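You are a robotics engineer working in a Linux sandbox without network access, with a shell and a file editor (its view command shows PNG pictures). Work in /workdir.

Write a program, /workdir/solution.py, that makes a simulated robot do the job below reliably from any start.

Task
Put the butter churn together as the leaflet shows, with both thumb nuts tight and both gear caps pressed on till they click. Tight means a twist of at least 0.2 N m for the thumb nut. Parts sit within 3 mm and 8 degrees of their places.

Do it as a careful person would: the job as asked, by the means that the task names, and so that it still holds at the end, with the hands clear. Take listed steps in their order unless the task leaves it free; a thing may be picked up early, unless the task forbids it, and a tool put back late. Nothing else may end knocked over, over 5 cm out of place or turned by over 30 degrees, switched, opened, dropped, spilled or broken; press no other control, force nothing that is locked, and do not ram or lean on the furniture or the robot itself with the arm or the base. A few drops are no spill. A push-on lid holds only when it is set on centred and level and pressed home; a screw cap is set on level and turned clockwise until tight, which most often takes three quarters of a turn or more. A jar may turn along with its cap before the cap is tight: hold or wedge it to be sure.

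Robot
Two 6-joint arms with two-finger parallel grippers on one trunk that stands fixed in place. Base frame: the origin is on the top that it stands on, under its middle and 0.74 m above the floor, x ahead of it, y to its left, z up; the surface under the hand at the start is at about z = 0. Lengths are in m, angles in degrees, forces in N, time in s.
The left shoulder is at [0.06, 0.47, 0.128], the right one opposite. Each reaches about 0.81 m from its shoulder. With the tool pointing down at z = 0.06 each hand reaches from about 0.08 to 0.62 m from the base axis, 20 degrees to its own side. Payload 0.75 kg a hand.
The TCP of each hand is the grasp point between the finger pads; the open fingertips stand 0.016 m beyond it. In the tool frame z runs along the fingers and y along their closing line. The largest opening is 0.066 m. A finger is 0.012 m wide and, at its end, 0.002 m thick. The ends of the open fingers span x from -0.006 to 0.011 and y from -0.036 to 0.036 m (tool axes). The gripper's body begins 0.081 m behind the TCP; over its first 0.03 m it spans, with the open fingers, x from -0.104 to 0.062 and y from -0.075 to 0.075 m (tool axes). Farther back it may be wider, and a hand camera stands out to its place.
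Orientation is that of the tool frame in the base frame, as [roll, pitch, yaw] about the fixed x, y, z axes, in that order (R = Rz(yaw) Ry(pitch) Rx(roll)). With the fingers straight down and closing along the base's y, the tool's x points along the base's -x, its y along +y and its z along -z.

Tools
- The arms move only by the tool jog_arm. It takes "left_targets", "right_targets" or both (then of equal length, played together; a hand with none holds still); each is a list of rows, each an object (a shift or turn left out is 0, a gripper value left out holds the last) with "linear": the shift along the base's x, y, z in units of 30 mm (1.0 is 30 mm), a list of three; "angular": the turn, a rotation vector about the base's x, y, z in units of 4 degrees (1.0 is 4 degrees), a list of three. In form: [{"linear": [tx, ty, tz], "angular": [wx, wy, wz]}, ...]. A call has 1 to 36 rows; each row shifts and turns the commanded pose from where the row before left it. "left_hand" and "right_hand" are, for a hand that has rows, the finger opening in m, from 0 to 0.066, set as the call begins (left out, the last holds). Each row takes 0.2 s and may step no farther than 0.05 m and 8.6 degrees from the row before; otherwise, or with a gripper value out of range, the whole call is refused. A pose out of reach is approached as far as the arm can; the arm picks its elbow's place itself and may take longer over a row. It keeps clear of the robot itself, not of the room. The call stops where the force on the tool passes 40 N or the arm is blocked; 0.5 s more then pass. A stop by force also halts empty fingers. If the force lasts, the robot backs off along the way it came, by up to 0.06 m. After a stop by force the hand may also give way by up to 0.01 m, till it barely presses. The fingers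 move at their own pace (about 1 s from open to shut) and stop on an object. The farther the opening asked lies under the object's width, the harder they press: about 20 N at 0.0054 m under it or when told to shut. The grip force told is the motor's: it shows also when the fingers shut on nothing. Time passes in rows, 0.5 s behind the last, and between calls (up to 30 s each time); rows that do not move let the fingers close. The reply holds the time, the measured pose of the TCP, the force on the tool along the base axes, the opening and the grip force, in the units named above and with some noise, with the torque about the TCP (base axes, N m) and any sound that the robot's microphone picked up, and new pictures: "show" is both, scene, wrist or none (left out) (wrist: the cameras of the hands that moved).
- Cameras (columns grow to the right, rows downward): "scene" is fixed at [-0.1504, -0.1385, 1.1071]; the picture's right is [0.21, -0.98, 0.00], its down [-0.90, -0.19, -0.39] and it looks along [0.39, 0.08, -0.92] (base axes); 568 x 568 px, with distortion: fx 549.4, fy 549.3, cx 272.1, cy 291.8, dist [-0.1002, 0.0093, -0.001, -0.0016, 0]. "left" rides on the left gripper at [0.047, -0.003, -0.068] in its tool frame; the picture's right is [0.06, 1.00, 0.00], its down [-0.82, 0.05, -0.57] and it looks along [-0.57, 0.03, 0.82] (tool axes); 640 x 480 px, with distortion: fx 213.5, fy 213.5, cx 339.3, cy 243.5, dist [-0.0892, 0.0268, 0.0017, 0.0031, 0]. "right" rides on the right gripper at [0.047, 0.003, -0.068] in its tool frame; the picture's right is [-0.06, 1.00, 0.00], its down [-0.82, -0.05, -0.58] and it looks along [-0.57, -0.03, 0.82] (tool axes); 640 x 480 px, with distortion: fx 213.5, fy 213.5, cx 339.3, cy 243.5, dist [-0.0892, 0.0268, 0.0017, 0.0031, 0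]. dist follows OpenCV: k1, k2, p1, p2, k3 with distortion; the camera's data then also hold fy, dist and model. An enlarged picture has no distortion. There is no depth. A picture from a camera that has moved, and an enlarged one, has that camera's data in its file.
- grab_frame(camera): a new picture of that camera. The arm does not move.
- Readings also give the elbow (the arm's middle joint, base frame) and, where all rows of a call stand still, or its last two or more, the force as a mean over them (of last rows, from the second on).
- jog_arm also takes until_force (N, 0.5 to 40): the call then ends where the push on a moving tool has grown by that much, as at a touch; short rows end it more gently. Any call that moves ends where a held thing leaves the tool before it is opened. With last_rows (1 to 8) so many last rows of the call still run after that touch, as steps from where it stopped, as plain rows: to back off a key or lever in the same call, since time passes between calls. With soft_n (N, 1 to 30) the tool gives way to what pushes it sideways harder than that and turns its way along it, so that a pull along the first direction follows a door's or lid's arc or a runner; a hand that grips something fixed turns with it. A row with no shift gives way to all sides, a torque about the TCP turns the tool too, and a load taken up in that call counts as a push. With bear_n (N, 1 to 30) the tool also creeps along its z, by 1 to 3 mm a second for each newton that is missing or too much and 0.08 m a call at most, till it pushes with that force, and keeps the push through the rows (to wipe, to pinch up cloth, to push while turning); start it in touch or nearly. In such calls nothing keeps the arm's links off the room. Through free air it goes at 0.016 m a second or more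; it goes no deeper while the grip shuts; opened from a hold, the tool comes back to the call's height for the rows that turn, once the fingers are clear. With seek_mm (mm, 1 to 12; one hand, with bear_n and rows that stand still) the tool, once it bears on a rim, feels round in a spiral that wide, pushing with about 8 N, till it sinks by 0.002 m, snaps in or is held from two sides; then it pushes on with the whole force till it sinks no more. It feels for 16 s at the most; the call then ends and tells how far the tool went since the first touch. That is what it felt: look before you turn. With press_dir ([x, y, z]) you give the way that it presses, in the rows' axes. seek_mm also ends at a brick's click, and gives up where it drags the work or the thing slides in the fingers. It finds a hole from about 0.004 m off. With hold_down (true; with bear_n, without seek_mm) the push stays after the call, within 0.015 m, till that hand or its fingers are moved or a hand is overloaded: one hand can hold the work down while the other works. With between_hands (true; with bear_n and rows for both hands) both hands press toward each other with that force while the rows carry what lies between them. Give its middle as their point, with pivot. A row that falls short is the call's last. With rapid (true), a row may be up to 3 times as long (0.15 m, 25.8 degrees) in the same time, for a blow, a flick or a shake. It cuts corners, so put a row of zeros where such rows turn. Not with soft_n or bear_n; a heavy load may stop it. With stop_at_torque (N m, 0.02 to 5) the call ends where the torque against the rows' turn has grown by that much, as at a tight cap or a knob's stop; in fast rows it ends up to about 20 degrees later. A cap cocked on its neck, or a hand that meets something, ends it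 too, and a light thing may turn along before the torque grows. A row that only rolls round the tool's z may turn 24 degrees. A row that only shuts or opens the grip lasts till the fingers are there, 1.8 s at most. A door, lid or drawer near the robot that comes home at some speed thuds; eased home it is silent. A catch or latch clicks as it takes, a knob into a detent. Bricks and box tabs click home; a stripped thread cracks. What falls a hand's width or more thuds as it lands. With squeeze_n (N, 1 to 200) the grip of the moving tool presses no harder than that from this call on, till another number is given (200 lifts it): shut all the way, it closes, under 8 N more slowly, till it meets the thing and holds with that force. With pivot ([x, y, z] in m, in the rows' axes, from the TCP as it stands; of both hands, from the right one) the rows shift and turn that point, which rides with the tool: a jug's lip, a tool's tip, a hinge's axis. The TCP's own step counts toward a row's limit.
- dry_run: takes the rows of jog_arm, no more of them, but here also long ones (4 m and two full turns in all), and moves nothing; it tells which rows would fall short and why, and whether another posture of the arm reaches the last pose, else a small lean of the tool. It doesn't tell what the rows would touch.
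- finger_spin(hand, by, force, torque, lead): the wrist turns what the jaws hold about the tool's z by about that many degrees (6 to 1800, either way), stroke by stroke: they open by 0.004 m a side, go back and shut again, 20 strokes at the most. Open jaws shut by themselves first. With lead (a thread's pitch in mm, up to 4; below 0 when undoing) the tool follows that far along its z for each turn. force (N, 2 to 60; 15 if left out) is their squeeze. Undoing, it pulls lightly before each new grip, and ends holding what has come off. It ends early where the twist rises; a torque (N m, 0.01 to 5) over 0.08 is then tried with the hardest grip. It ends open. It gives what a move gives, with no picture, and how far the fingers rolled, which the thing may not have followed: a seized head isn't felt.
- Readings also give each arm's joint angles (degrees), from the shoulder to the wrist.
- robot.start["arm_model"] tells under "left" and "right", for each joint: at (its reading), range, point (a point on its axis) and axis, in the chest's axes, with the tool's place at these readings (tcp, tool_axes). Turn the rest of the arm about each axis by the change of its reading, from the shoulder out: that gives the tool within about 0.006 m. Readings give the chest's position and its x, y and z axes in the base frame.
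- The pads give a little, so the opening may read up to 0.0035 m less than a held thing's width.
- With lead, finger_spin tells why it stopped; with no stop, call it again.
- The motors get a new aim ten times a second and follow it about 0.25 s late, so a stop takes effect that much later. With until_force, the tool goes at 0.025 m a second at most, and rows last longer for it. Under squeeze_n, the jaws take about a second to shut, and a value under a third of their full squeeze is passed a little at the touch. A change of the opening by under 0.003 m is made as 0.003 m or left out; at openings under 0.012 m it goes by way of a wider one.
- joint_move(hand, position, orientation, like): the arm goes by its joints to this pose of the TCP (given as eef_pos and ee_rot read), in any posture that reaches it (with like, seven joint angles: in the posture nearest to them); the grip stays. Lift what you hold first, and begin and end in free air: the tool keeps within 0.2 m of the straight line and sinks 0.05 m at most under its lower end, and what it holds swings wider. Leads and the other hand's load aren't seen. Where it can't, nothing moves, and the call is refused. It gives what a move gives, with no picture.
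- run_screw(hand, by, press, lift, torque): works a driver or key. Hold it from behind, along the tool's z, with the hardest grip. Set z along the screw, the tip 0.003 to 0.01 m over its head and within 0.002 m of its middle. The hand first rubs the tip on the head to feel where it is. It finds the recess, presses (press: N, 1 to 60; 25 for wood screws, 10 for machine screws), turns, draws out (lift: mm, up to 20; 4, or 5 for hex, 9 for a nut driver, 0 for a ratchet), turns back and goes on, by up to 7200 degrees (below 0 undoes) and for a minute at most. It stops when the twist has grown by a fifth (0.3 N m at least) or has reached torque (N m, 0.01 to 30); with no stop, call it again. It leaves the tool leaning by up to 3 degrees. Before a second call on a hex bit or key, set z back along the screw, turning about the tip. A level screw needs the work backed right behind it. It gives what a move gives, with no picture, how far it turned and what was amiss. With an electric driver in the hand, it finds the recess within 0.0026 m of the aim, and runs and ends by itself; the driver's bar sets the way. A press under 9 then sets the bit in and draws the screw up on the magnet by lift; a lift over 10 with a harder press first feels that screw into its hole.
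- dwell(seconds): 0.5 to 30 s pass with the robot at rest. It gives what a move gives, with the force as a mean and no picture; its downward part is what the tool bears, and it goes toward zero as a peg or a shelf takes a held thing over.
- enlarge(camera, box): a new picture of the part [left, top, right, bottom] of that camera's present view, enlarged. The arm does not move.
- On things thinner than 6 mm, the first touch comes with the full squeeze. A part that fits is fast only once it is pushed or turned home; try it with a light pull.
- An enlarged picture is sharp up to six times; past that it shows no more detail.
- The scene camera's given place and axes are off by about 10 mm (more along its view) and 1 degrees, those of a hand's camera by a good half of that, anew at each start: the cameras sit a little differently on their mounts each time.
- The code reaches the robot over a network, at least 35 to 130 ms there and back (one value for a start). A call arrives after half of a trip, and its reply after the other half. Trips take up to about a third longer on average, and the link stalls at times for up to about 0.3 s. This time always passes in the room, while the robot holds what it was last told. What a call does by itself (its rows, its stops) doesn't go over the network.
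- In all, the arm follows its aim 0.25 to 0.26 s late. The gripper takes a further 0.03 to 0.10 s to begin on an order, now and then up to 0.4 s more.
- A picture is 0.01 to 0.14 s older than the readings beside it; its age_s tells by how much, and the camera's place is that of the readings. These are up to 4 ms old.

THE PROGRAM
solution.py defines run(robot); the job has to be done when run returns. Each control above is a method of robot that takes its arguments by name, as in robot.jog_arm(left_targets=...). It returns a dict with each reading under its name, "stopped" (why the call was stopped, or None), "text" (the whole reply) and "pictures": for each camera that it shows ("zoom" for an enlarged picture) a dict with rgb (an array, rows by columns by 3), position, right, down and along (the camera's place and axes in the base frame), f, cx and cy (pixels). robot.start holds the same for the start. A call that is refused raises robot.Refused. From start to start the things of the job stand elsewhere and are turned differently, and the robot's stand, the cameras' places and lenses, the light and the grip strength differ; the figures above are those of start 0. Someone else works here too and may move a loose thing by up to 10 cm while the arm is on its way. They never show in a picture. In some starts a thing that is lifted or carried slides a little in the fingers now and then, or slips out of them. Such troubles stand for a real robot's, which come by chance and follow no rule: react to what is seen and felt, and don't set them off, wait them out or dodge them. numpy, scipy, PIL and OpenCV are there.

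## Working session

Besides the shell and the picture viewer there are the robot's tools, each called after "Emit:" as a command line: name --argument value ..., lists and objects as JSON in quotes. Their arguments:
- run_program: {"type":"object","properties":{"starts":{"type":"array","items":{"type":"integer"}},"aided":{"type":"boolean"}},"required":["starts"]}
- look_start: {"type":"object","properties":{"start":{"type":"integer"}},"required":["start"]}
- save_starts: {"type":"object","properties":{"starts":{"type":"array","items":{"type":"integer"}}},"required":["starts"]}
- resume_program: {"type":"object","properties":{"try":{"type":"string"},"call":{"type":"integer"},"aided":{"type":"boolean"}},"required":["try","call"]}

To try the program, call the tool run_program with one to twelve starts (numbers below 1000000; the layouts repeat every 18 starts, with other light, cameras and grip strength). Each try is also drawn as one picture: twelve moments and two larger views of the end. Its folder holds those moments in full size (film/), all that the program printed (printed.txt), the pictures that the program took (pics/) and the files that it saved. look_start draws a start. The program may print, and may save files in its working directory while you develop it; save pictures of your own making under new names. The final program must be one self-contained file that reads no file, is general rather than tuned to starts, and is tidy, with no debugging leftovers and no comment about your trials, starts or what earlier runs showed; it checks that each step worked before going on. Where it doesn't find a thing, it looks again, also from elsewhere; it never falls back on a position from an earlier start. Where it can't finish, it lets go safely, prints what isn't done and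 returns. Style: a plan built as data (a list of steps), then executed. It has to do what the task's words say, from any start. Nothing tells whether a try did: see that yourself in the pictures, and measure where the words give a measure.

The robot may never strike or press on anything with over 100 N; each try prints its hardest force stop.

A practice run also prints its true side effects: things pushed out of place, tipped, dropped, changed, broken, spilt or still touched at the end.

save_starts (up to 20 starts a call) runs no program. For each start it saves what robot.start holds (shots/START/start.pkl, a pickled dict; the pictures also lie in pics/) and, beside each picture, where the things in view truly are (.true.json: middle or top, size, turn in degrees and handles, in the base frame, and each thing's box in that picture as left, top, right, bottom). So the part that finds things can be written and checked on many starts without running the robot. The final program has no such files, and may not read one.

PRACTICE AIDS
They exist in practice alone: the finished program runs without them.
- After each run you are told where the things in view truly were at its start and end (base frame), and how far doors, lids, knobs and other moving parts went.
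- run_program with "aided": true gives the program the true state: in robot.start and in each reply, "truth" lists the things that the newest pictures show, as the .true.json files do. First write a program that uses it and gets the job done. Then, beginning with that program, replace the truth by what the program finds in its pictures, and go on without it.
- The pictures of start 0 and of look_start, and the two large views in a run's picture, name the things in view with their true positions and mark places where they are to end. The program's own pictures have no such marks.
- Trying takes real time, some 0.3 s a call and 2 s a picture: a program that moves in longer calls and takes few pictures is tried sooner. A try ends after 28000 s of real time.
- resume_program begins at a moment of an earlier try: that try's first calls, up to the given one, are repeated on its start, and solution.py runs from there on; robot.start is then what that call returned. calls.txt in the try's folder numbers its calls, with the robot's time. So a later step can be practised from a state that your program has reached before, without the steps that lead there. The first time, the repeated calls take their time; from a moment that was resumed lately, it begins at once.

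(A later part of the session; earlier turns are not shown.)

```bash
cd /workdir && cat src/80_hands.py src/85_steps.py src/90_job.py
```

```text
# ---------------------------------------------------------------- taking and setting down

class Descent:
    """Lowers a tool on the plumb line through its goal. The arm is soft, so it has met something
    when it falls behind its command and reads more than the force of its own friction."""

    def __init__(self, arm, goal):
        self.arm, self.goal = arm, goal
        self.behind = self.friction = 0.0

    @property
    def height(self):
        return self.arm.tool[2, 3] - self.goal[2, 3]

    @property
    def astray(self):
        return np.linalg.norm(self.arm.tool[:2, 3] - self.goal[:2, 3])

    @property
    def push(self):
        return self.arm.force[2] - self.friction

    def step(self, down, steering):
        before, miss = self.height, change(self.arm.tool, self.goal)
        self.arm.nudge(np.r_[steering * miss[:2], -down], 0.5 * miss[3:] * (steering > 0))
        self.behind = max(0.0, self.behind + down - (before - self.height))
        if before - self.height > 0.7 * down > 1:
            self.friction = np.clip(self.arm.force[2], 0, 6)

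    def approach(self, height, within):
        """Comes down through free air to that height, and at most `within` mm off the line."""
        for retreat in (10, 10, 0):
            for _ in range(16):
                room = self.height - height
                if room < 1.5 and self.astray < within or room < -1:
                    break
                self.step(np.clip(room / (1.5 if self.astray < within else 3), 0, 10), 0.6)
            self.behind = 0.0
            if self.astray < within or not retreat:
                return self.arm.relax()
            self.arm.nudge(retreat * Z)

    def sink(self, height, stride=3.0, patience=8.0):
        """Goes on down to that height; False if something stops the tool first."""
        while self.height > height + 0.4:
            if self.push > patience or self.behind > (patience if self.push > 2 else 12):
                return False
            self.step(np.clip(self.height - height + 0.5, 1.5, stride), 0.5 * (self.push < 2.5))
            self.behind *= 0.9
        return True

    def wiggle(self, point, degrees):
        """Turns to and fro about the plumb line through that point, and keeps the push meanwhile."""
        arm, before = self.arm, self.height
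        arm.follow([arm.told(pose(point) @ turn(Z, degrees * np.sin(phase)) @ pose(-point) @ arm.tool)
                    for phase in np.linspace(0, 2 * np.pi, 21)[1:]])
        self.behind = max(0.0, self.behind - (before - self.height))

    def ease(self, extra=0.0):
        self.arm.nudge((self.behind + extra) * Z)
        self.behind = 0.0


def headroom(thing):
    """How far above its grip the tool has to be for the fingertips to clear the part."""
    return apply(thing.place, thing.kind.hull.corners)[:, 2].max() + 8 - apply(thing.place, thing.kind.grip)[2]


def overlooking(point):
    return [upright(point, azimuth, lean) for azimuth in range(-180, 180, 20) for lean in (0, 20, 40)]


def look_at(scene, thing, way):
    """Looks closely at a loose part, if there is a way to take it then from above that grip."""
    if way.arm:
        arm, hover = way.arm, shift(z=headroom(thing) + 20) @ thing.place @ inverse(way.grip)
    else:
        arm, hover = Planner(scene, thing).best_pose(overlooking(thing.middle + (thing.kind.size + 45) * Z), 0, 66)
    scene.travel(arm, hover, 66)
    measure_loose(scene, arm, thing, hover)


def lift_clear(scene, arm):
    """Lifts the held part straight up, off any guide that it may be on."""
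    thing = arm.load
    corners, obstacles = apply(arm.tool @ thing.grip, thing.kind.hull.corners), scene.obstacles()
    below = np.linalg.norm(obstacles[:, :2] - corners[:, :2].mean(0), axis=1) < thing.kind.radius
    rise = np.max(obstacles[below, 2], initial=0) + 15 - corners[:, 2].min()
    arm.go(shift(z=np.clip(rise, 20, 140)) @ arm.tool, 8)


def take(scene, thing, way):
    """Pinches the part and lifts it."""
    arm, tool, rise = way.arm, thing.place @ inverse(way.grip), headroom(thing)
    scene.misses.append((thing.kind, arm, tool))
    scene.travel(arm, shift(z=rise + 16) @ tool, way.jaws)
    thing.seen_by = None
    descent = Descent(arm, tool)
    descent.approach(rise, 1.5)
    if not descent.sink(-0.2, 6) and descent.height > 2.5:
        raise Setback(f"the fingers met something beside the {thing.kind.name}")
    descent.ease()
    thing.origin, thing.grip, arm.load = thing.place, inverse(arm.tool) @ thing.place, thing
    arm.grip(0)
    measure_load(arm)
    lift_clear(scene, arm)


def let_go(arm, height):
    """Opens the fingers a little and draws them straight up to that height."""
    width = arm.load.kind.width if arm.load else arm.opening
    arm.unload()
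    arm.grip(width + 8)
    arm.go(shift(z=max(height - arm.tool[2, 3], 10)) @ arm.tool, 12)


def set_down(scene, arm, end, within=np.inf):
    """Sets the held part down and lets go; False if it is stopped more than `within` mm too high."""
    scene.travel(arm, shift(z=42) @ end @ inverse(arm.load.grip))
    for offset in ((0, 0), *polar(2, np.arange(4) * 90)):
        measure_load(arm)
        descent = Descent(arm, shift(*offset) @ end @ inverse(arm.load.grip))
        descent.approach(24, 1.2)
        descent.sink(6, 4)
        descent.sink(-8, patience=5)
        if descent.height < within:
            descent.ease()
            let_go(arm, arm.tool[2, 3] + 35)
            return True
        descent.ease(16)
    return False


def put_aside(scene, arm, seat):
    """Puts the held part back where it stood or, if it did not stand or has slid, on a bare spot."""
    lift_clear(scene, arm)
    thing, place = arm.load, seat.place(scene)
    planner, home = Planner(scene, thing), thing.origin
    stood = angle_between(home[:3, 2], Z) < 8 and home[2, 3] < PLATE_TOP + 5
    if not (stood and planner.best_end(arm, thing.grip, [(0, home, 30)])[0] < np.inf and set_down(scene, arm, home, 9)):
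        options = (planner.best_end(arm, thing.grip, planner.ends_on(spot, place, thing.grip)) for spot in planner.spots(place))
        set_down(scene, arm, next((end for cost, end in options if cost < np.inf and arm.reaches(end @ inverse(thing.grip))), home))


def fetch(scene, seat):
    """Takes a part for that seat in a grip that suits it, setting it down on the way where that
    helps. Gives the arm that holds it."""
    place = seat.place(scene)
    thing = min(scene.loose(seat.kind), key=lambda thing: gap(thing.place, place) + 1000 * thing.tries)
    thing.tries += 1
    for _ in range(10):
        way = Planner(scene, thing).plan(seat)
        if thing.seen_by is None or way.arm not in (thing.seen_by, None):
            look_at(scene, thing, way)
        elif way.arm:
            take(scene, thing, way)
            if way.direct:
                return way.arm
            set_down(scene, way.arm, way.end)
            scene.misses.pop()
        else:
            break
    thing.seen_by = None
    raise Setback(f"no hand can bring the {thing.kind.name} to its place")


# ---------------------------------------------------------------- putting a part on

@dataclass(eq=False)
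class Seat:
    """The place of a part, `at` a point of its host. The part meets its guide `entry` mm above that
    and may be let go up to `drop` mm above it, to slide home by its weight. Till it is fastened it
    may stand `proud` by so many mm."""

    kind: Kind
    host: Kind
    at: tuple
    entry: float
    drop: float = 0
    proud: float = 3.5

    def place(self, scene):
        """The seat, on the plumb line through the guide's mouth."""
        host = scene.fitted(self.host)[0].place
        spin = heading(host) + (meshing(scene) if self.kind is WHEEL else 0)
        return pose(apply(host, self.at + self.entry * Z) - self.entry * Z) @ turn(Z, spin)

    def ends(self, place):
        return [(drop / 8, shift(z=drop) @ place @ turn(Z, spin), self.entry + 10 - drop)
                for spin in range(0, 360, self.kind.period or 15) for drop in {0, self.drop / 2, self.drop}]


def meshing(scene):
    """By how many degrees the crank wheel has to be turned on the lid to mesh with the small gear."""
    gear, lid = (heading(scene.fitted(kind)[0].place) for kind in (GEAR, LID))
    return -wrapped(gear - lid, GEAR.ripple) * WHEEL.ripple / GEAR.ripple


def churn_top(scene):
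    return max(apply(part.place, part.kind.height * Z)[2] for part in scene.fitted())


def bring(scene, arm, seat):
    """Brings the held part above its guide and measures both. Gives the part's turn on its seat,
    and the height above the seat at which it may be let go."""
    thing, place = arm.load, seat.place(scene)
    cost, end = Planner(scene, thing).best_end(arm, thing.grip, seat.ends(place))
    if cost == np.inf:
        raise Setback(f"the {thing.kind.name} sits askew in the fingers")
    within = inverse(place) @ end
    spin, drop = pose(axes=within), within[2, 3]
    stand, host = scene.fitted(STAND)[0], scene.fitted(seat.host)[0]

    def hover_at(height):
        tool = seat.place(scene) @ spin @ inverse(thing.grip)
        tool = arm.raised(tool, tool[2, 3] + height)
        scene.travel(arm, tool)
        return tool

    if place[2, 3] + seat.entry < JAR_TOP:
        hover = hover_at(STUD_TOP + 10 - place[2, 3])
        measure_churn(scene, stereo(scene, arm, hover, churn_shape(scene), stand.place, [stand.middle], 100), 2, 15)
    hover = hover_at(seat.entry + 28)
    measure_load(arm)
    mouths = apply(seat.place(scene), [(*hole, seat.entry - 5) for hole in thing.kind.holes])
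    views = stereo(scene, arm, hover, churn_shape(scene), stand.place, mouths, 32)
    measure_churn(scene, views, 0.3 * len(mouths) ** 2, 8)
    if host is not stand:
        prior = firmness(0.4, 0.3, 1, 5) if host.kind is SHAFT else firmness(0.6, 0.3, 0.2, 0.3)
        host.place = measure_fitted(scene, views, host, [host.place], prior, 2).place
    hover_at(seat.entry + 28)
    return spin, drop


def lower(scene, arm, seat):
    """Lowers the held part on its guide. Where it catches, it is wiggled, or lifted a little and
    tried again a shade to the side."""
    kind = seat.kind
    spin, drop = bring(scene, arm, seat)
    place, height = seat.place(scene) @ spin, seat.entry + 4
    offsets = (0, 0), (0, 0), *polar(1.1, np.array([0, 120, 240])), *polar(1.8, np.array([60, 180, 300]))
    for offset, phase in zip(offsets, (0, 1.5, -1.5, 3, -3, 4.5, -4.5, 0)):
        if not measure_load(arm):
            raise Setback(f"the {kind.name} cannot be made out in the fingers")
        descent = Descent(arm, shift(*offset) @ place @ turn(Z, phase * (kind is WHEEL)) @ inverse(arm.load.grip))
        if angle_between(arm.tool[:3, 2], descent.goal[:3, 2]) > 12:
            raise Setback(f"the {kind.name} has tipped in the fingers")
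        descent.approach(height, 0.7)
        descent.sink(max(height - 8, drop), 2)
        for degrees in (0, 7, 14) if kind.period == 90 else (0,):
            if degrees:
                descent.wiggle(place[:3, 3], degrees)
            if descent.sink(drop or -1.5, 3.5) or descent.height < drop + seat.proud:
                return descent.ease()
        height = descent.height + 3
        descent.ease(9)
    raise Setback(f"the {kind.name} does not go on")


def inspect(scene, arm, seat, thing):
    """Looks at the part and tells how high it stands above its seat; it counts as endlessly high
    if it is not on its guide."""
    kind, stand = thing.kind, scene.fitted(STAND)[0]

    def home():
        place = seat.place(scene)
        return place @ turn(Z, heading(inverse(place) @ thing.place))

    views = stereo(scene, arm, arm.raised(arm.tool, churn_top(scene) + 35), kind.shape, home(),
                   [apply(home(), kind.middle)], max(1.15 * kind.size + 10, 35))
    measure_churn(scene, [arm.picture(apply(stand.place, 100 * Z), 110)] + views, 2, 10, [(kind.shape, home())] * (not thing.fitted))
    heights = np.linspace(0, seat.entry, 2 + int(seat.entry / 8))
    guesses = [guess for height in heights for guess in spun(kind, shift(z=height) @ home())]
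    found = measure_fitted(scene, views, thing, guesses, firmness(1.5, 5, 2, 5), 0)
    thing.place, thing.seen_by = found.place, arm
    miss = difference(home(), found.place)
    if found.score < 0.3 or np.linalg.norm(miss[:2]) > 2.8 or thing.tilt > 6 or miss[2] < -3:
        return np.inf
    return miss[2]


def check(scene, seat, proud, arm=None):
    """Makes sure that the part is on its guide, and stands no higher than that above its seat."""
    thing = scene.seated[seat]
    if arm is None:
        point = np.r_[seat.place(scene)[:2, 3], churn_top(scene) + 45]
        arm, hover = Planner(scene, thing).best_pose(overlooking(point), 0, 66)
        scene.travel(arm, hover, 66)
    height = inspect(scene, arm, seat, thing)
    if height > seat.proud:
        thing.fitted, thing.seen_by = False, None
        del scene.seated[seat]
        raise Setback(f"the {thing.kind.name} is not on its seat")
    thing.place, thing.fitted = pose(thing.place[:3, 3]) @ turn(Z, heading(thing.place)), True
    if height > proud:
        raise Setback(f"the {thing.kind.name} is not yet down")


def put_on(scene, seat):
    """Takes a part, puts it on its guide and sees that it has gone down."""
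    if seat in scene.seated:
        return check(scene, seat, seat.proud)
    if not scene.loose(seat.kind):
        raise Lost(f"no {seat.kind.name} is to be seen")
    arm = fetch(scene, seat)
    thing = arm.load
    try:
        lower(scene, arm, seat)
    except Lost:
        if arm.load or np.linalg.norm((thing.place - seat.place(scene))[:2, 3]) > 12:
            raise
    scene.seated[seat] = thing
    let_go(arm, max(churn_top(scene), apply(thing.place, seat.kind.height * Z)[2]) + 35)
    check(scene, seat, seat.proud, arm)
    scene.misses.clear()


# ---------------------------------------------------------------- fastening

def come_above(scene, seat, tools, jaws):
    """Brings the handiest arm above one of the tool poses, which are given from the part's origin.
    Gives the descent to that pose."""
    thing = scene.seated[seat]
    arm, tool = Planner(scene, thing).best_pose([pose(thing.place[:3, 3]) @ tool for tool in tools], 30, jaws)
    tool = pose(-thing.place[:3, 3]) @ tool
    if thing.seen_by is not arm:
        scene.travel(arm, pose(thing.place[:3, 3] + 30 * Z) @ tool, 50)
        check(scene, seat, seat.proud, arm)
    scene.travel(arm, pose(thing.place[:3, 3] + 25 * Z) @ tool, jaws)
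    thing.seen_by = None
    return Descent(arm, pose(thing.place[:3, 3]) @ tool)


NUT_PINCH, WRIST_END = 19.5 * Z, 166
FIRST_TWIST, PROOF_TWISTS = 0.15, (0.28, 0.28, 0.27, 0.26, 0.25, 0.24, 0.23, 0.22, 0.21, 0.21)


def pinch_nut(scene, arm, nut):
    """Winds the open hand back, centres it on the nut by sight and shuts it."""
    arm.grip(NUT.width + 12)
    arm.roll(-WRIST_END - arm.spin, 22)
    view = arm.picture(nut.middle, 30)
    found = best_fit([view], NUT.shape, spun(NUT, nut.place), firmness(3, 1.5, 0.5, 8), 10)
    if found.score < 0.4:
        raise Setback("the thumb nut is not to be seen between the fingers")
    move_churn(scene, shift(*(found.place - nut.place)[:2, 3]) @ scene.fitted(STAND)[0].place)
    nut.place = pose(found.place[:3, 3]) @ turn(Z, heading(found.place))
    arm.settle(upright(nut.place[:3, 3] + NUT_PINCH, heading(arm.tool @ turn(Y, 180))) @ shift(x=-0.5), 1.2)
    arm.grip(0)
    if abs(arm.opening - NUT.width) > 5:
        raise Setback("the fingers did not shut on the thumb nut")


def tighten(scene, seat):
    """Runs the nut down in long strokes. Once it resists, it gets short slow ones, till it has twice
    taken more than the twist that makes it tight; less is asked each time that the fingers slip.
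    The wrist springs back after a stop, so the last stroke is made without one."""
    descent = come_above(scene, seat, [upright(NUT_PINCH, azimuth) for azimuth in range(-180, 180, 30)], NUT.width + 12)
    arm, nut = descent.arm, scene.seated[seat]
    descent.approach(12, 1.5)
    descent.sink(1, 6)
    asked, proofs, resists = list(PROOF_TWISTS), 0, False
    for stroke in range(30):
        if proofs == 2 or not asked:
            break
        pinch_nut(scene, arm, nut)
        if resists:
            resists = arm.roll(16, 2, stop_at_torque=asked.pop(0))
            proofs += resists
        else:
            resists = arm.roll(WRIST_END - arm.spin, 10, 1.5 if stroke else 5, stop_at_torque=FIRST_TWIST)
    arm.roll(min(24, WRIST_END - arm.spin), 2)
    let_go(arm, churn_top(scene) + 35)
    check(scene, seat, 2.5, arm)
    if not proofs:
        raise Setback("the thumb nut does not get tight")


def press(scene, seat):
    """Presses on the cap with the shut fingertips, harder each time, till it clicks."""
    tools = [upright(CAP.height * Z, azimuth, lean) @ pose(-FINGERTIP) for azimuth in range(-180, 180, 15) for lean in (0, 10, 20)]
    descent = come_above(scene, seat, tools, 0)
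    arm, clicks = descent.arm, descent.arm.clicks
    descent.approach(4, 0.8)
    descent.sink(-seat.proud, patience=6)
    for force in (12, 20, 30):
        if arm.clicks == clicks:
            arm.hold(15, bear_n=force, press_dir=[0, 0, -1])
    arm.back_off()
    let_go(arm, churn_top(scene) + 35)
    arm.grip(40)
    check(scene, seat, 2.8 if arm.clicks > clicks else 1.5, arm)


# ---------------------------------------------------------------- the job

@dataclass(eq=False)
class Step:
    words: str
    action: object
    seat: Seat


LEFT_POST, RIGHT_POST = (Seat(NUT, STAND, (x, 0, LID_LEVEL + LID_THICKNESS - 0.8), 18.5, proud=9) for x in (-POST_SPAN, POST_SPAN))
SHAFT_PIN = Seat(CAP, SHAFT, (0, 0, 122), 8, proud=7)
AXLE_PIN = Seat(CAP, LID, (*AXLE, 28), 8, proud=7)

PLAN = [
    Step("stand the shaft in the jar's bearing", put_on, Seat(SHAFT, STAND, (0, 0, BEARING_TOP - 20), 20)),
    Step("slide a paddle onto the shaft", put_on, Seat(PADDLE, SHAFT, (0, 0, 24), 106, drop=28)),
    Step("slide the spacer onto the shaft", put_on, Seat(SPACER, SHAFT, (0, 0, 46), 84, drop=24)),
    Step("slide the other paddle onto the shaft", put_on, Seat(PADDLE, SHAFT, (0, 0, 60), 70, drop=12)),
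    Step("set the lid onto the posts", put_on, Seat(LID, STAND, (0, 0, LID_LEVEL), 24.5)),
    Step("set a thumb nut onto the left post", put_on, LEFT_POST),
    Step("tighten the left thumb nut", tighten, LEFT_POST),
    Step("set the other thumb nut onto the right post", put_on, RIGHT_POST),
    Step("tighten the right thumb nut", tighten, RIGHT_POST),
    Step("slide the bushing into the lid", put_on, Seat(BUSHING, SHAFT, (0, 0, 92.2), 37.8)),
    Step("set the small gear onto the shaft", put_on, Seat(GEAR, SHAFT, (0, 0, 108.6), 21.4)),
    Step("set the crank wheel onto the lid's axle", put_on, Seat(WHEEL, LID, (*AXLE, BOSS_TOP), 22.8)),
    Step("set a gear cap onto the shaft", put_on, SHAFT_PIN),
    Step("press the shaft's cap home", press, SHAFT_PIN),
    Step("set the other gear cap onto the axle", put_on, AXLE_PIN),
    Step("press the axle's cap home", press, AXLE_PIN),
]
SETBACKS_FOR_A_STEP, SETBACKS_IN_ALL = 8, 24


def free_hands(scene, seat):
    """Sets down what a hand holds, and draws a hand that is at work up and away."""
    for arm in scene.arms:
        if arm.load:
            put_aside(scene, arm, seat)
        elif scene.travel_room(arm, arm.tool, scene.obstacles()) < 12:
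            let_go(arm, arm.tool[2, 3] + 40)


def open_steps(scene, done):
    """The steps still to do; a part that has come off has to be put on again."""
    return [step for step in PLAN if step not in done or step.seat not in scene.seated]


def run(robot):
    scene, done, setbacks, lost = Scene(robot), [], [], True
    while steps := open_steps(scene, done):
        step = steps[0]
        if setbacks.count(step) >= SETBACKS_FOR_A_STEP or len(setbacks) >= SETBACKS_IN_ALL:
            break
        try:
            free_hands(scene, step.seat)
            if lost:
                survey(scene, [seat.kind for seat in {later.seat for later in steps} - {*scene.seated}])
            lost = False
            step.action(scene, step.seat)
            done.append(step)
            print(f"done: {step.words}")
        except (Setback, robot.Refused) as trouble:
            print(f"setback ({step.words}): {trouble}")
            setbacks.append(step)
            lost = lost or isinstance(trouble, Lost)
    finish(scene, steps)


def finish(scene, steps):
    """Empties and parks the hands, and tells what is not done."""
    for _ in range(3):
        with suppress(Setback, scene.robot.Refused):
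            free_hands(scene, (steps or PLAN)[0].seat)
            for arm in scene.arms:
                scene.park(arm)
            break
    for step in steps:
        print(f"not done: {step.words}")
```

```bash
cd /workdir && cat dev/harness.py dev/watch.py dev/short.py dev/parts.py dev/full.py; cat tools/loose.py tools/pairs.py tools/par.sh tools/build.py tools/lg.sh
```

```text
import pickle, os, sys, time
np.set_printoptions(precision=2,suppress=True,linewidth=200)
START=int(os.getcwd().split('start')[-1].split('_')[0]) if 'start' in os.getcwd() else -1
DEG=np.array([1,1,1,57.3,57.3,57.3])
class Dev: calls=0; clock=0; n=0; truth={}; shots=[]; base=0
_log=open('log.txt','w',buffering=1) if START>=0 else sys.stdout
_print=print
def log(*a): _print(f'[{Dev.calls} {Dev.clock:.0f}s]',*a,file=_log)
class Proxy:
    def __init__(s,robot): s.r=robot; s.start=robot.start; s.Refused=robot.Refused; s.seen(robot.start)
    def seen(s,r):
        if 'clock' in r: Dev.clock=r['clock']
        if 'left_grip_force' in r: Dev.last=r
        if r.get('truth'): Dev.truth=r['truth']
    def __getattr__(s,name):
        def call(**k):
            Dev.calls+=1; r=getattr(s.r,name)(**k); s.seen(r)
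            extra=[l for l in r['text'].split('\n') if not l.startswith(('clock','left_','right_','chest','truth')) and 'allow a turn' not in l and 'stops so far' not in l and l]
            if 'torque grew' not in (r['stopped'] or '') and (r['stopped'] or (extra and name not in ('enlarge','grab_frame','dry_run'))): log('  >>',name,r['stopped'],' | '.join(extra)[:200])
            return r
        return call
def draw(view,items,screens=(),k=1):
    im=np.ascontiguousarray(view.image.rgb[...,::-1]).copy()
    for j,(shape,place) in enumerate(items):
        t=Trace(view,shape,place,screens,limit=400)
        for p,c in zip(t.pixels,t.contour): cv2.circle(im,tuple((p*16).astype(int).tolist()),14,[(0,255,0),(255,0,255),(255,255,0)][j%3] if c else (0,255,255),-1,cv2.LINE_AA,4)
    return im
def snap(tag,view,items=(),screens=()):
    if START<0: return
    os.makedirs('dbg',exist_ok=True); Dev.n+=1; im=draw(view,items,screens); name=f'{Dev.n:03d}_{Dev.calls}_{tag}'.replace(' ','-')
    cv2.putText(im,name,(3,18),0,0.6,(0,0,0),3); cv2.putText(im,name,(3,18),0,0.6,(255,255,255),1); cv2.imwrite(f'dbg/{name}.jpg',im)
    pic=dict(png=cv2.imencode('.png',view.image.rgb)[1],f=view.focal[0],fy=view.focal[1],cx=view.centre[0],cy=view.centre[1],dist=view.distortion)
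    arm=getattr(view,'arm',None)
    pickle.dump(dict(tag=tag,pic=pic,frame=view.frame,tool=getattr(view,'tool',None),opening=arm.opening if arm else None,places=[p for _,p in items]),open(f'dbg/{name}.pkl','wb'))
def scene_snap(robot,tag,point,radius=60):
    v=View(robot.start['pictures']['scene']) if 'scene' in robot.start.get('pictures',{}) else View(robot.grab_frame(camera='scene')['pictures']['scene'])
    c=v.project(point); h=max(radius*v.scale(point),45); c=np.clip(c,h,567-h)
    snap(tag,View(robot.enlarge(camera='scene',box=np.r_[c-h,c+h].astype(int).tolist())['pictures']['zoom']))
SEATS=[s.seat for s in PLAN]; FULL=list(PLAN)
KINDS={k.name:k for k in list(globals().values()) if isinstance(k,Kind)}
class Packer(pickle.Pickler):
    def persistent_id(s,o):
        if isinstance(o,Kind): return 'K'+o.name
        if isinstance(o,Proxy): return 'R'
        if isinstance(o,Seat): return 'S%d'%SEATS.index(o)
        if isinstance(o,type) and o.__name__ in globals() and globals()[o.__name__] is o and o.__module__==Thing.__module__: return 'C'+o.__name__
def checkpoint(scene,tag):
    Packer(open(f'state_{tag}.pkl','wb')).dump((scene,Dev.calls)); log('CHECKPOINT',tag,'call',Dev.calls)
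def restore(robot,path):
    class U(pickle.Unpickler):
        def persistent_load(s,k): return robot if k=='R' else KINDS[k[1:]] if k[0]=='K' else SEATS[int(k[1:])] if k[0]=='S' else globals()[k[1:]]
    scene,Dev.calls=U(open(path,"rb")).load()
    return scene
NAMES={'dasher shaft':SHAFT,'churn paddle':PADDLE,'paddle spacer':SPACER,'churn lid':LID,'thumb nut':NUT,'shaft bushing':BUSHING,'crank wheel':WHEEL,'small gear':GEAR,'gear cap':CAP}
def true_place(t): return shift(*(1e3*np.array(t['centre'][:2])),1e3*t['foot_top_z'][0])@turn(Z,t['yaw'])
def _wrap(name,after,before=None):
    f=globals()[name]
    def g(*a,**k):
        if before: before(*a,**k)
        t=time.process_time(); r=f(*a,**k); after(r,time.process_time()-t,*a,**k); return r
    globals()[name]=g
def _nm(shape): return next((k.name for k in KINDS.values() if k.shape is shape),'churn')
Dev.fits=[]
def _bf(r,t,views,shape,guesses,prior,reach,screens=(),reaches=None):
    Dev.fits.append((r,views,shape,screens,guesses[0]))
    who=sys._getframe(2).f_code.co_name
    if who in ('measure_churn','measure_fitted','pinch_nut','find_stand'):
        who=who.replace('measure_','')
        log(f'  fit {who} {_nm(shape)} s={r.score:.2f} n={r.count:.0f} d=',(difference(guesses[0],r.place)*DEG).round(1),'at',r.place[:3,3].round(1),f'yaw {heading(r.place):.0f} tilt {angle_between(r.place[:3,2],Z):.1f}')
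        for v in views[:3]: snap(f'{who} {_nm(shape)}',v,[(shape,r.place)],screens)
_wrap('best_fit',_bf)
def truth_of(kind,point):
    c=[t for t in Dev.truth or [] if NAMES.get(t['name']) is kind]
    if not c: return ''
    t=min(c,key=lambda t:np.linalg.norm(1e3*np.array(t['centre'])-point)); return f"TRUE {(1e3*np.array(t['centre'])).round()} foot {1e3*t['foot_top_z'][0]:.0f} yaw {t['yaw']:.0f} tilt {t['tilt']}"
def _guard(name,report):
    f=globals()[name]
    def g(*a,**k):
        Dev.fits=[]; t=time.process_time()
        try: return f(*a,**k)
        finally:
            if Dev.fits: report(time.process_time()-t,*a,**k)
    globals()[name]=g
def _best(kind,tag,t,more=''):
    own=[f for f in Dev.fits if f[2] is kind.shape]; r,views,shape,screens,_=max(own,key=lambda f:merit(f[0])); mid=apply(r.place,kind.middle)
    rest=' '.join(f'{_nm(f[2])[-4:]}:{f[0].score:.2f}' for f in Dev.fits)
    log(f'  {tag} {kind.name} s={r.score:.2f} n={r.count:.0f} d=',(difference(own[0][4],r.place)*DEG).round(1),'mid',mid.round(1),f'yaw {heading(r.place):.0f} tilt {angle_between(r.place[:3,2],Z):.0f}',more,truth_of(kind,mid),f'[{rest}] {t:.1f}s')
    for v in views: snap(f'{tag} {kind.name}',v,[(shape,r.place)],screens)
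_guard('measure_loose',lambda t,scene,arm,thing,base:_best(thing.kind,'loose',t))
_guard('measure_load',lambda t,arm:arm.load and _best(arm.load.kind,'load',t,f'open {arm.opening:.1f} grip {Dev.last[arm.name+"_grip_force"]}'))
def state(arm,goal): return 'off',(arm.tool[:3,3]-goal[:3,3]).round(1),'F',arm.force,'rot',(np.degrees(rotation_vector(arm.tool[:3,:3]@goal[:3,:3].T))).round(1),'open %.1f'%arm.opening
def way_text(w,thing):
    if w.arm is None: return 'none'
    t=thing.place@inverse(w.grip); e=w.end@inverse(w.grip)
    return f'{"" if w.direct else "FERRY "}{w.arm.name} cost {w.cost:.1f} jaws {w.jaws:.0f} pick az {heading(t@turn(Y,180)):.0f} slant {slant(t):.0f} slack {w.arm.slack(t):.0f} | end az {heading(e@turn(Y,180)):.0f} slant {slant(e):.0f} slack {w.arm.slack(e):.0f} at {w.end[:3,3].round()}'
def _meth(cls,name,after):
    f=getattr(cls,name)
    def g(s,*a,**k):
        n=Dev.calls; t=time.process_time(); r=f(s,*a,**k); Dev.dt=time.process_time()-t; after(s,r,Dev.calls-n,*a,**k); return r
    setattr(cls,name,g)
_meth(Planner,'plan',lambda s,r,n,seat: log('  WAY',s.kind.name,s.thing.middle.round(),way_text(r,s.thing),'%.1fs'%Dev.dt))
_meth(Descent,'approach',lambda s,r,n,h,w: log(f'  approach {h:.1f} in {n}:',*state(s.arm,s.goal)))
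_meth(Descent,'sink',lambda s,r,n,h,*a,**k: log(f'  sink {h:.1f} {r} in {n}:',*state(s.arm,s.goal),'behind %.1f'%s.behind))
_meth(Descent,'wiggle',lambda s,r,n,p,d: log(f'  WIGGLE {d}:',*state(s.arm,s.goal),'behind %.1f'%s.behind))
_meth(Descent,'step',lambda s,r,n,d,*a: getattr(Dev,'verbose',0) and log(f'     {d:.1f}',*state(s.arm,s.goal),'behind %.1f'%s.behind))
_meth(Arm,'settle',lambda s,r,n,goal,w: log(f'  settle in {n}:',*state(s,goal)))
_meth(Arm,'roll',lambda s,r,n,deg,*a,**k: deg>0 and log(f'  stroke {deg:.0f} asked {k.get("stop_at_torque")} stopped {r} spin {s.spin:.0f} F',s.force,'T',Dev.last[s.name+'_wrist_torque'],'open %.1f'%s.opening,Dev.last[s.name+"_grip_force"],truth_of(NUT,s.tool[:3,3])))
_meth(Arm,'hold',lambda s,r,n,rows,**k: 'bear_n' in k and log('  bear',k['bear_n'],s.tool[:3,3].round(1),'F',s.force))
_wrap('inspect',lambda r,t,scene,arm,seat,thing: log(f'  INSPECT {thing.kind.name} height {r:.1f} miss',(thing.place[:3,3]-seat.place(scene)[:3,3]).round(1),truth_of(thing.kind,thing.middle),truth_of(STAND,thing.middle)))
_wrap('locate_camera',lambda r,t,arm: log('  fingers',arm.name,round(arm.mount_score,2)))
_wrap('calibrate',lambda r,t,arms,views: log('  calib %.2f'%r[1],[a.offsets.round(1) for a in arms],'%.0fs'%t))
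def _st(r,t,scene,views,wanted):
    log('  things',' | '.join(f'{th.kind.name[-5:]} {th.middle.round()}' for th in scene.things),'%.0fs'%t)
    if START>=0:
        q=r[0][0].cues; c=r[0][0]; im=np.dstack([q['blue']+q['white'],q['green']+q['white']+q['brass']*.7,q['red']+q['white']+q['brass']])+q['wood'][...,None]*.5; im=np.clip(im*255,0,255).astype(np.uint8)
        for th in scene.things: cv2.circle(im,tuple(int(x) for x in ((th.middle[:2]-c.low)/c.pitch)[::-1]),int(th.kind.radius/2)+4,(0,255,255),1)
        cv2.imwrite(f'chart{scene.surveys}.png',im[::-1,::-1])
def _st0(scene,views,wanted):
    if START>=0: Packer(open(f'survey{scene.surveys}.pkl','wb')).dump((scene,[(copy_view(v)) for v in views],wanted))
def copy_view(v): return v
_wrap('study',_st,_st0)
def _action(i,step):
    f=step.action
    def g(scene,seat):
        log(f'STEP {i} {step.words}'); f(scene,seat)
        if START>=0: checkpoint(scene,str(i))
    step.action=g
for _i,_s in enumerate(PLAN): _action(_i,_s)
def print(*a):
    log('##',*a)
    if a[0].startswith('not done'): Dev.nd=getattr(Dev,'nd',0)+1
    if not a[0].startswith('done') and getattr(Dev,'nd',0)<2: _print(f'{Dev.clock:.0f}s',*a)
NAMES['churn stand']=STAND
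SETBACKS_FOR_A_STEP, SETBACKS_IN_ALL = 3, 6

# shortened plans by start
def shorten(steps):
    PLAN[:]=[FULL[i] for i in steps]
_survey=survey
def survey(scene,wanted):
    _survey(scene,[seat.kind for seat in set(SEATS)-set(scene.seated)])

A=[0,4,9,10,11,12,13,14,15]; B=[4,5,6,7,8]
shorten({12:A,0:[0,4,5,6]+A[2:],8:A,15:A,4:B,7:B,3:B,5:B,1:[0,1,2,4,9,10],2:[0,1,4,9,10,12,13],14:[0,4,9,10,11],16:[0,1,2,3,4]}[START])
_run=run
def run(robot):
    import traceback
    try: _run(Proxy(robot))
    except Exception as e: log(traceback.format_exc()); _print('CRASH',repr(e))
    _print('end',Dev.clock,'s',Dev.calls,'calls')
# offline: recognise() on all saved close looks.  loose.py PATTERN part nparts
exec(open('/workdir/tools/pairs.py').read())
G=groups(f'/workdir/runs/{sys.argv[1]}/dbg/*_loose-*.pkl'); part,n=(int(sys.argv[2]),int(sys.argv[3])) if len(sys.argv)>3 else (0,1)
os.makedirs('/tmp/lo',exist_ok=True)
_fp=find_pose; LAST=[]
def find_pose(views,kind,*a):
    r=_fp(views,kind,*a); LAST.append((kind,r)); return r
for (run,call,tag),fs in sorted(G.items())[part::n]:
    if len(sys.argv)>4 and not any(w in f'{run}_{call}_{tag}' for w in sys.argv[4:]): continue
    kind=kind_of(tag); V=[loadview(f) for f in fs]; line=logline(run,call,'loose'); T=truth_from(line)
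    ways=[l for l in open(f'/workdir/runs/{run}/log.txt') if 'WAY' in l and int(l[1:].split()[0])<call]; mid=np.array(re.search(r'WAY[^\[]*\[([^\]]*)\]',ways[-1])[1].split(),float)
    sv=[f for f in sorted(glob.glob(f'/workdir/runs/{run}/survey*.pkl'))][0]; scene=U(open(sv,'rb')).load()[0]
    scene.things=[]; d=np.array(re.search(r'd= \[([^\]]*)\]',line)[1].split(),float)/DEG
    g=V[0].places[0]@inverse(pose(d[:3],rotation(d[3:]))); g=pose(mid-apply(g,kind.middle))@g
    LAST.clear(); t=time.process_time()
    try: P=recognise(scene,V,Thing(kind,g)); ok='ok  '
    except Lost: ok='LOST'
    r=max((r for k,r in LAST if k is kind),key=merit); P=r.place; m=apply(P,kind.middle)
    print(run[4:],call,kind.name[-6:],ok,f's={r.score:.2f} (was {re.search("s=(....)",line)[1]}) n={r.count:.0f} err',(m-T[0]).round().astype(int),f'tilt {angle_between(P[:3,2],Z):.0f}/{T[3]:.0f}',f'dyaw {wrapped(heading(P)-T[2],kind.period):.0f}' if kind.period else '',{k:round(v,2) for k,v in getattr(r,'hole',{}).items()} or '',' '.join(f'{k.name[-3:]}:{x.score:.2f}' for k,x in LAST),f'{time.process_time()-t:.0f}s',flush=True)
    for i,v in enumerate(V): cv2.imwrite(f'/tmp/lo/{run}_{call}_{i}.jpg',label(draw(v,[(kind.shape,P)]),f'{run} {call}'))
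exec(open('/workdir/tools/plans.py').read().split("if __name__")[0])
import re
def loadview(f):
    d=pickle.load(open(f,'rb')); p=d['pic']; rgb=cv2.imdecode(p['png'],1)
    v=View(dict(rgb=rgb,f=p['f'],fy=p['fy'],cx=p['cx'],cy=p['cy'],dist=p['dist'],right=X,down=Y,along=Z),d['frame']); v.tool=d['tool']
    v.screens=[(g,v.tool) for g in fingers(round(d['opening']))] if d['tool'] is not None else []
    v.places=d['places']; v.file=f; return v
def groups(pattern):
    out={}
    for f in sorted(glob.glob(pattern)):
        run=f.split('/')[-3]; n,call,tag=os.path.basename(f)[:-4].split('_',2); out.setdefault((run,int(call),tag),[]).append(f)
    return out
def kind_of(tag): return KINDS[tag.split('-',1)[1].replace('-',' ')]
def logline(run,call,word):
    return next((l for l in open(f'/workdir/runs/{run}/log.txt') if l.startswith(f'[{call} ') and word in l),'')
def truth_from(line):
    m=re.search(r'TRUE \[([^\]]*)\] foot (\S+) yaw (\S+) tilt (\S+)',line)
    return m and (np.array(m[1].split(),float),float(m[2]),float(m[3]),float(m[4]))
class U(pickle.Unpickler):
    def persistent_load(s,k): return R() if k=='R' else KINDS[k[1:]] if k[0]=='K' else SEATS[int(k[1:])] if k[0]=='S' else globals()[k[1:]]
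def loadsurvey(run,n): return U(open(f"/workdir/runs/{run}/survey{n}.pkl","rb")).load()
#!/bin/bash
# par.sh script pattern [filters]: two halves at once
s=$1; p=$2; shift 2
(python3 $s "$p" 0 2 "$@" > /tmp/o0 2>&1 & python3 $s "$p" 1 2 "$@" > /tmp/o1 2>&1; wait); sort -V /tmp/o0 /tmp/o1 | sed 's/np.float64//g; s/  */ /g; s/\[ /[/g'
import sys,glob
parts=[open(f).read() for f in sorted(glob.glob('/workdir/src/*.py'))]
for f in sys.argv[1:]: parts.append('\n\n'+open(f).read())
open('/workdir/solution.py','w').write(''.join(parts))
compile(''.join(parts),'solution.py','exec'); print('built',sum(p.count('\n') for p in parts),'lines')
#!/bin/bash
# lg.sh RUN START from to [width]
awk -v a=$3 -v b=$4 '{n=substr($1,2)+0; if (n>=a && n<=b) print}' /workdir/runs/$1_start$2/log.txt | sed -E 's/  +/ /g; s/\[ /[/g; s/ \]/]/g; s/\[( ?[a-z]+:[0-9.]+ ?)+\] [0-9.]+s//' | grep -v CHECKP | cut -c1-${5:-190}
```

```bash
cd /workdir && cat tools/mock.py tools/fake.py tools/plans.py tools/ed.py; ls runs | tail -30; df -h /workdir | tail -1
```

```text
# runs the whole program on a kinematic robot with perfect sight, to catch exceptions
exec(open('/workdir/tools/plans.py').read().split("if __name__")[0])
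Ro=Rotation
class Fake:
    class Refused(Exception): pass
    def __init__(s,start):
        s.start=start; s.st=dict(start); s.mount={n:np.linalg.inv(s.T(n))@s.C(start['pictures'][n]) for n in ('left','right')}; s.spun=0
    def T(s,n): T=np.eye(4); T[:3,3]=s.st[n+'_eef_pos']; T[:3,:3]=Ro.from_euler('xyz',s.st[n+'_ee_rot'],degrees=True).as_matrix(); return T
    def C(s,p): T=np.eye(4); T[:3,3]=p['position']; T[:3,:3]=np.c_[p['right'],p['down'],p['along']]; return T
    def rep(s,**k): return {**s.st,'text':'','stopped':None,'pictures':{},**k}
    def jog_arm(s,**k):
        for n,arm in zip(('left','right'),SC.arms):
            T=s.T(n)
            for r in k.get(n+'_targets',[]):
                assert np.linalg.norm(r['linear'])*30<=50,r
                assert np.linalg.norm(r['angular'])*4<=8.6 or abs(unit(r['angular'])@T[:3,2])>.999 and np.linalg.norm(r['angular'])<=6,r
                T[:3,3]+=np.array(r['linear'])*.03; T[:3,:3]=Ro.from_rotvec(np.radians(r['angular'])*4).as_matrix()@T[:3,:3]; s.st['clock']+=.2
            s.st[n+'_eef_pos']=list(T[:3,3]); s.st[n+'_ee_rot']=list(Ro.from_matrix(T[:3,:3]).as_euler('xyz',degrees=True))
            if n+'_hand' in k: s.st[n+'_opening']=k[n+'_hand'] or (arm.load.kind.width/1e3 if arm.load else .026)
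            s.spun+='stop_at_torque' in k; s.st[n+'_wrist_torque']=[0,0,.4*(s.spun>6)]
        s.st['clock']+=.6
        return s.rep(stopped='the torque grew' if 'stop_at_torque' in k and s.spun%7>3 else None)
    def grab_frame(s,camera,**k):
        C=s.T(camera)@s.mount[camera]; p={**s.start['pictures'][camera],'position':C[:3,3],'right':C[:3,0],'down':C[:3,1],'along':C[:3,2]}
        return s.rep(pictures={camera:p,'zoom':p})
    enlarge=grab_frame
    def dry_run(s,**k): return s.rep(text='every row is in reach')
def best_fit(views,shape,guesses,*a,**k): return Fit(guesses[0],.7,100,None)
def find_pose(views,kind,middle,*a): return Fit(pose(middle-kind.middle),.5,100,None)
def find_stand(*a): pass
def survey(scene,wanted): pass
for s in map(int,sys.argv[1:]):
    SC=layout(s); r=Proxy(Fake(SC.robot.start)); SC.robot=r
    for a in SC.arms: a.robot=r
    _S=Scene; Scene=lambda robot:SC; run(r); Scene=_S
# crude fake robot to catch exceptions before a real run
import pickle,sys,numpy as np,importlib.util,os
from scipy.spatial.transform import Rotation as Ro
class Fake:
    class Refused(Exception): pass
        D=pickle.load(open(path,'rb')); s.start=D['start']; s.D=D; s.st={k:v for k,v in s.start.items()}; s.n=0
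        s.mount={n:np.linalg.inv(s.T(n))@s.C(s.start['pictures'][n]) for n in ('left','right')}; s.i={'left':0,'right':0}
    def T(s,n): T=np.eye(4); T[:3,3]=s.st[n+'_eef_pos']; T[:3,:3]=Ro.from_euler('xyz',s.st[n+'_ee_rot'],degrees=True).as_matrix(); return T
    def C(s,p): T=np.eye(4); T[:3,3]=p['position']; T[:3,:3]=np.c_[p['right'],p['down'],p['along']]; return T
    def rep(s,**k): s.n+=1; return {**s.st,'text':'','stopped':None,'pictures':{},**k}
    def jog_arm(s,**k):
        for n in ('left','right'):
            T=s.T(n)
            for r in k.get(n+'_targets',[]):
                assert np.linalg.norm(r['linear'])*30<=50 and np.linalg.norm(r['angular'])*4<=8.6,r
                T[:3,3]+=np.array(r['linear'])*.03; T[:3,:3]=Ro.from_rotvec(np.radians(r['angular'])*4).as_matrix()@T[:3,:3]
            s.st[n+'_eef_pos']=list(T[:3,3]); s.st[n+'_ee_rot']=list(Ro.from_matrix(T[:3,:3]).as_euler('xyz',degrees=True))
            if n+'_hand' in k: s.st[n+'_opening']=k[n+'_hand']
        return s.rep()
    def pic(s,n,p):
        if n=='scene': return s.start['pictures']['scene']
        C=s.T(n)@s.mount[n]; return {**p,'position':C[:3,3],'right':C[:3,0],'down':C[:3,1],'along':C[:3,2]}
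    def grab_frame(s,camera):
        if camera=='scene': return s.rep(pictures={camera:s.pic(camera,None)})
        L=[d for d in s.D['out'] if d['hand']==camera and d['tag']=='raw']; p=L[s.i[camera]%6]['pic']; s.i[camera]+=1
        return s.rep(pictures={camera:p if s.i[camera]<=6 else s.pic(camera,p)})
    def enlarge(s,camera,box): return s.rep(pictures={'zoom':s.pic(camera,[d for d in s.D['out'] if d['hand']==camera.replace('scene','left') and d['tag']=='finger'][0]['pic'])})
    def dry_run(s,**k): return s.rep(text='every row is in reach')
    def __getattr__(s,n): return lambda **k: s.rep()
os.makedirs('/tmp/fake_start0',exist_ok=True); os.chdir('/tmp/fake_start0')
import runpy; G=runpy.run_path('/workdir/solution.py')
r=Fake(f'/workdir/runs/009_start{sys.argv[1] if len(sys.argv)>1 else 0}/survey.pkl'); G['run'](r); print('calls',r.n)
# offline: what the planner does in each layout (truth places, nominal arms)
exec(open('/workdir/tools/lib.py').read())
import time
exec(open('/workdir/dev/harness.py').read()); exec(open('/workdir/dev/watch.py').read()); print=_print
class R:
    def dry_run(s,**k): return {'text':''}
def layout(s):
    r=R(); r.start=pickle.load(open(f'/workdir/shots/{s}/start.pkl','rb')); T=json.load(open(f'/workdir/shots/{s}/pics/000_scene.true.json')); T=T if isinstance(T,list) else T['things']
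    scene=Scene(r); scene.boards={t['name']:true_place(t) for t in T if t['name'] in BOARDS}
    for t in T:
        if t['name']=='churn stand': scene.things.insert(0,Thing(STAND,true_place(t),fitted=True))
        elif t['name'] in NAMES: scene.things.append(Thing(NAMES[t['name']],true_place(t)))
        if t['name']=='churn leaflet': scene.clutter=placed(true_place(t)@turn(Z,90)@shift(-96),LEAFLET_BALLS)
    for t in scene.things:
        if t.kind not in (STAND,SHAFT): t.place[2,3]=scene.ground(t.place[None,:3,3])[0]
    return scene
def play(scene,seat,th):
    for _ in range(4):
        way=Planner(scene,th).plan(seat)
        if way.arm is None: break
        th.place=way.end
        if angle_between(th.place[:3,2],Z)<45: th.place=pose(np.r_[th.middle[:2],apply(th.place,th.kind.hull.corners)[:,2].min()])@turn(Z,heading(th.place))
        if way.direct: break
    p=seat.place(scene); th.place=pose(p[:3,3],way.end if way.arm else p); th.fitted=True; scene.seated[seat]=th
if __name__=='__main__':
  for s in map(int,sys.argv[1:]):
    scene=layout(s); print('layout',s,scene.things[0].place[:2,3])
    for seat in dict.fromkeys(SEATS):
        if scene.loose(seat.kind): play(scene,seat,scene.loose(seat.kind)[0])
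def sub(f,a,b):
    s=open(f).read(); assert s.count(a)>=1,(f,a); open(f,'w').write(s.replace(a,b,1))
def span(f,a,b,new):
    s=open(f).read(); i=s.index(a); j=s.index(b,i) if b else len(s); open(f,'w').write(s[:i]+new+s[j:])
020_start2
020_start4
021_start12
021_start4
022_start0
022_start12
022_start4
023_start12
024_start0
024_start1
024_start12
024_start14
024_start15
024_start16
024_start2
024_start3
024_start4
024_start5
024_start7
024_start8
025_start0
025_start1
025_start12
025_start14
025_start15
025_start16
025_start2
025_start4
025_start7
025_start8
/dev/vda        252G  5.5G   76G   7% /
```

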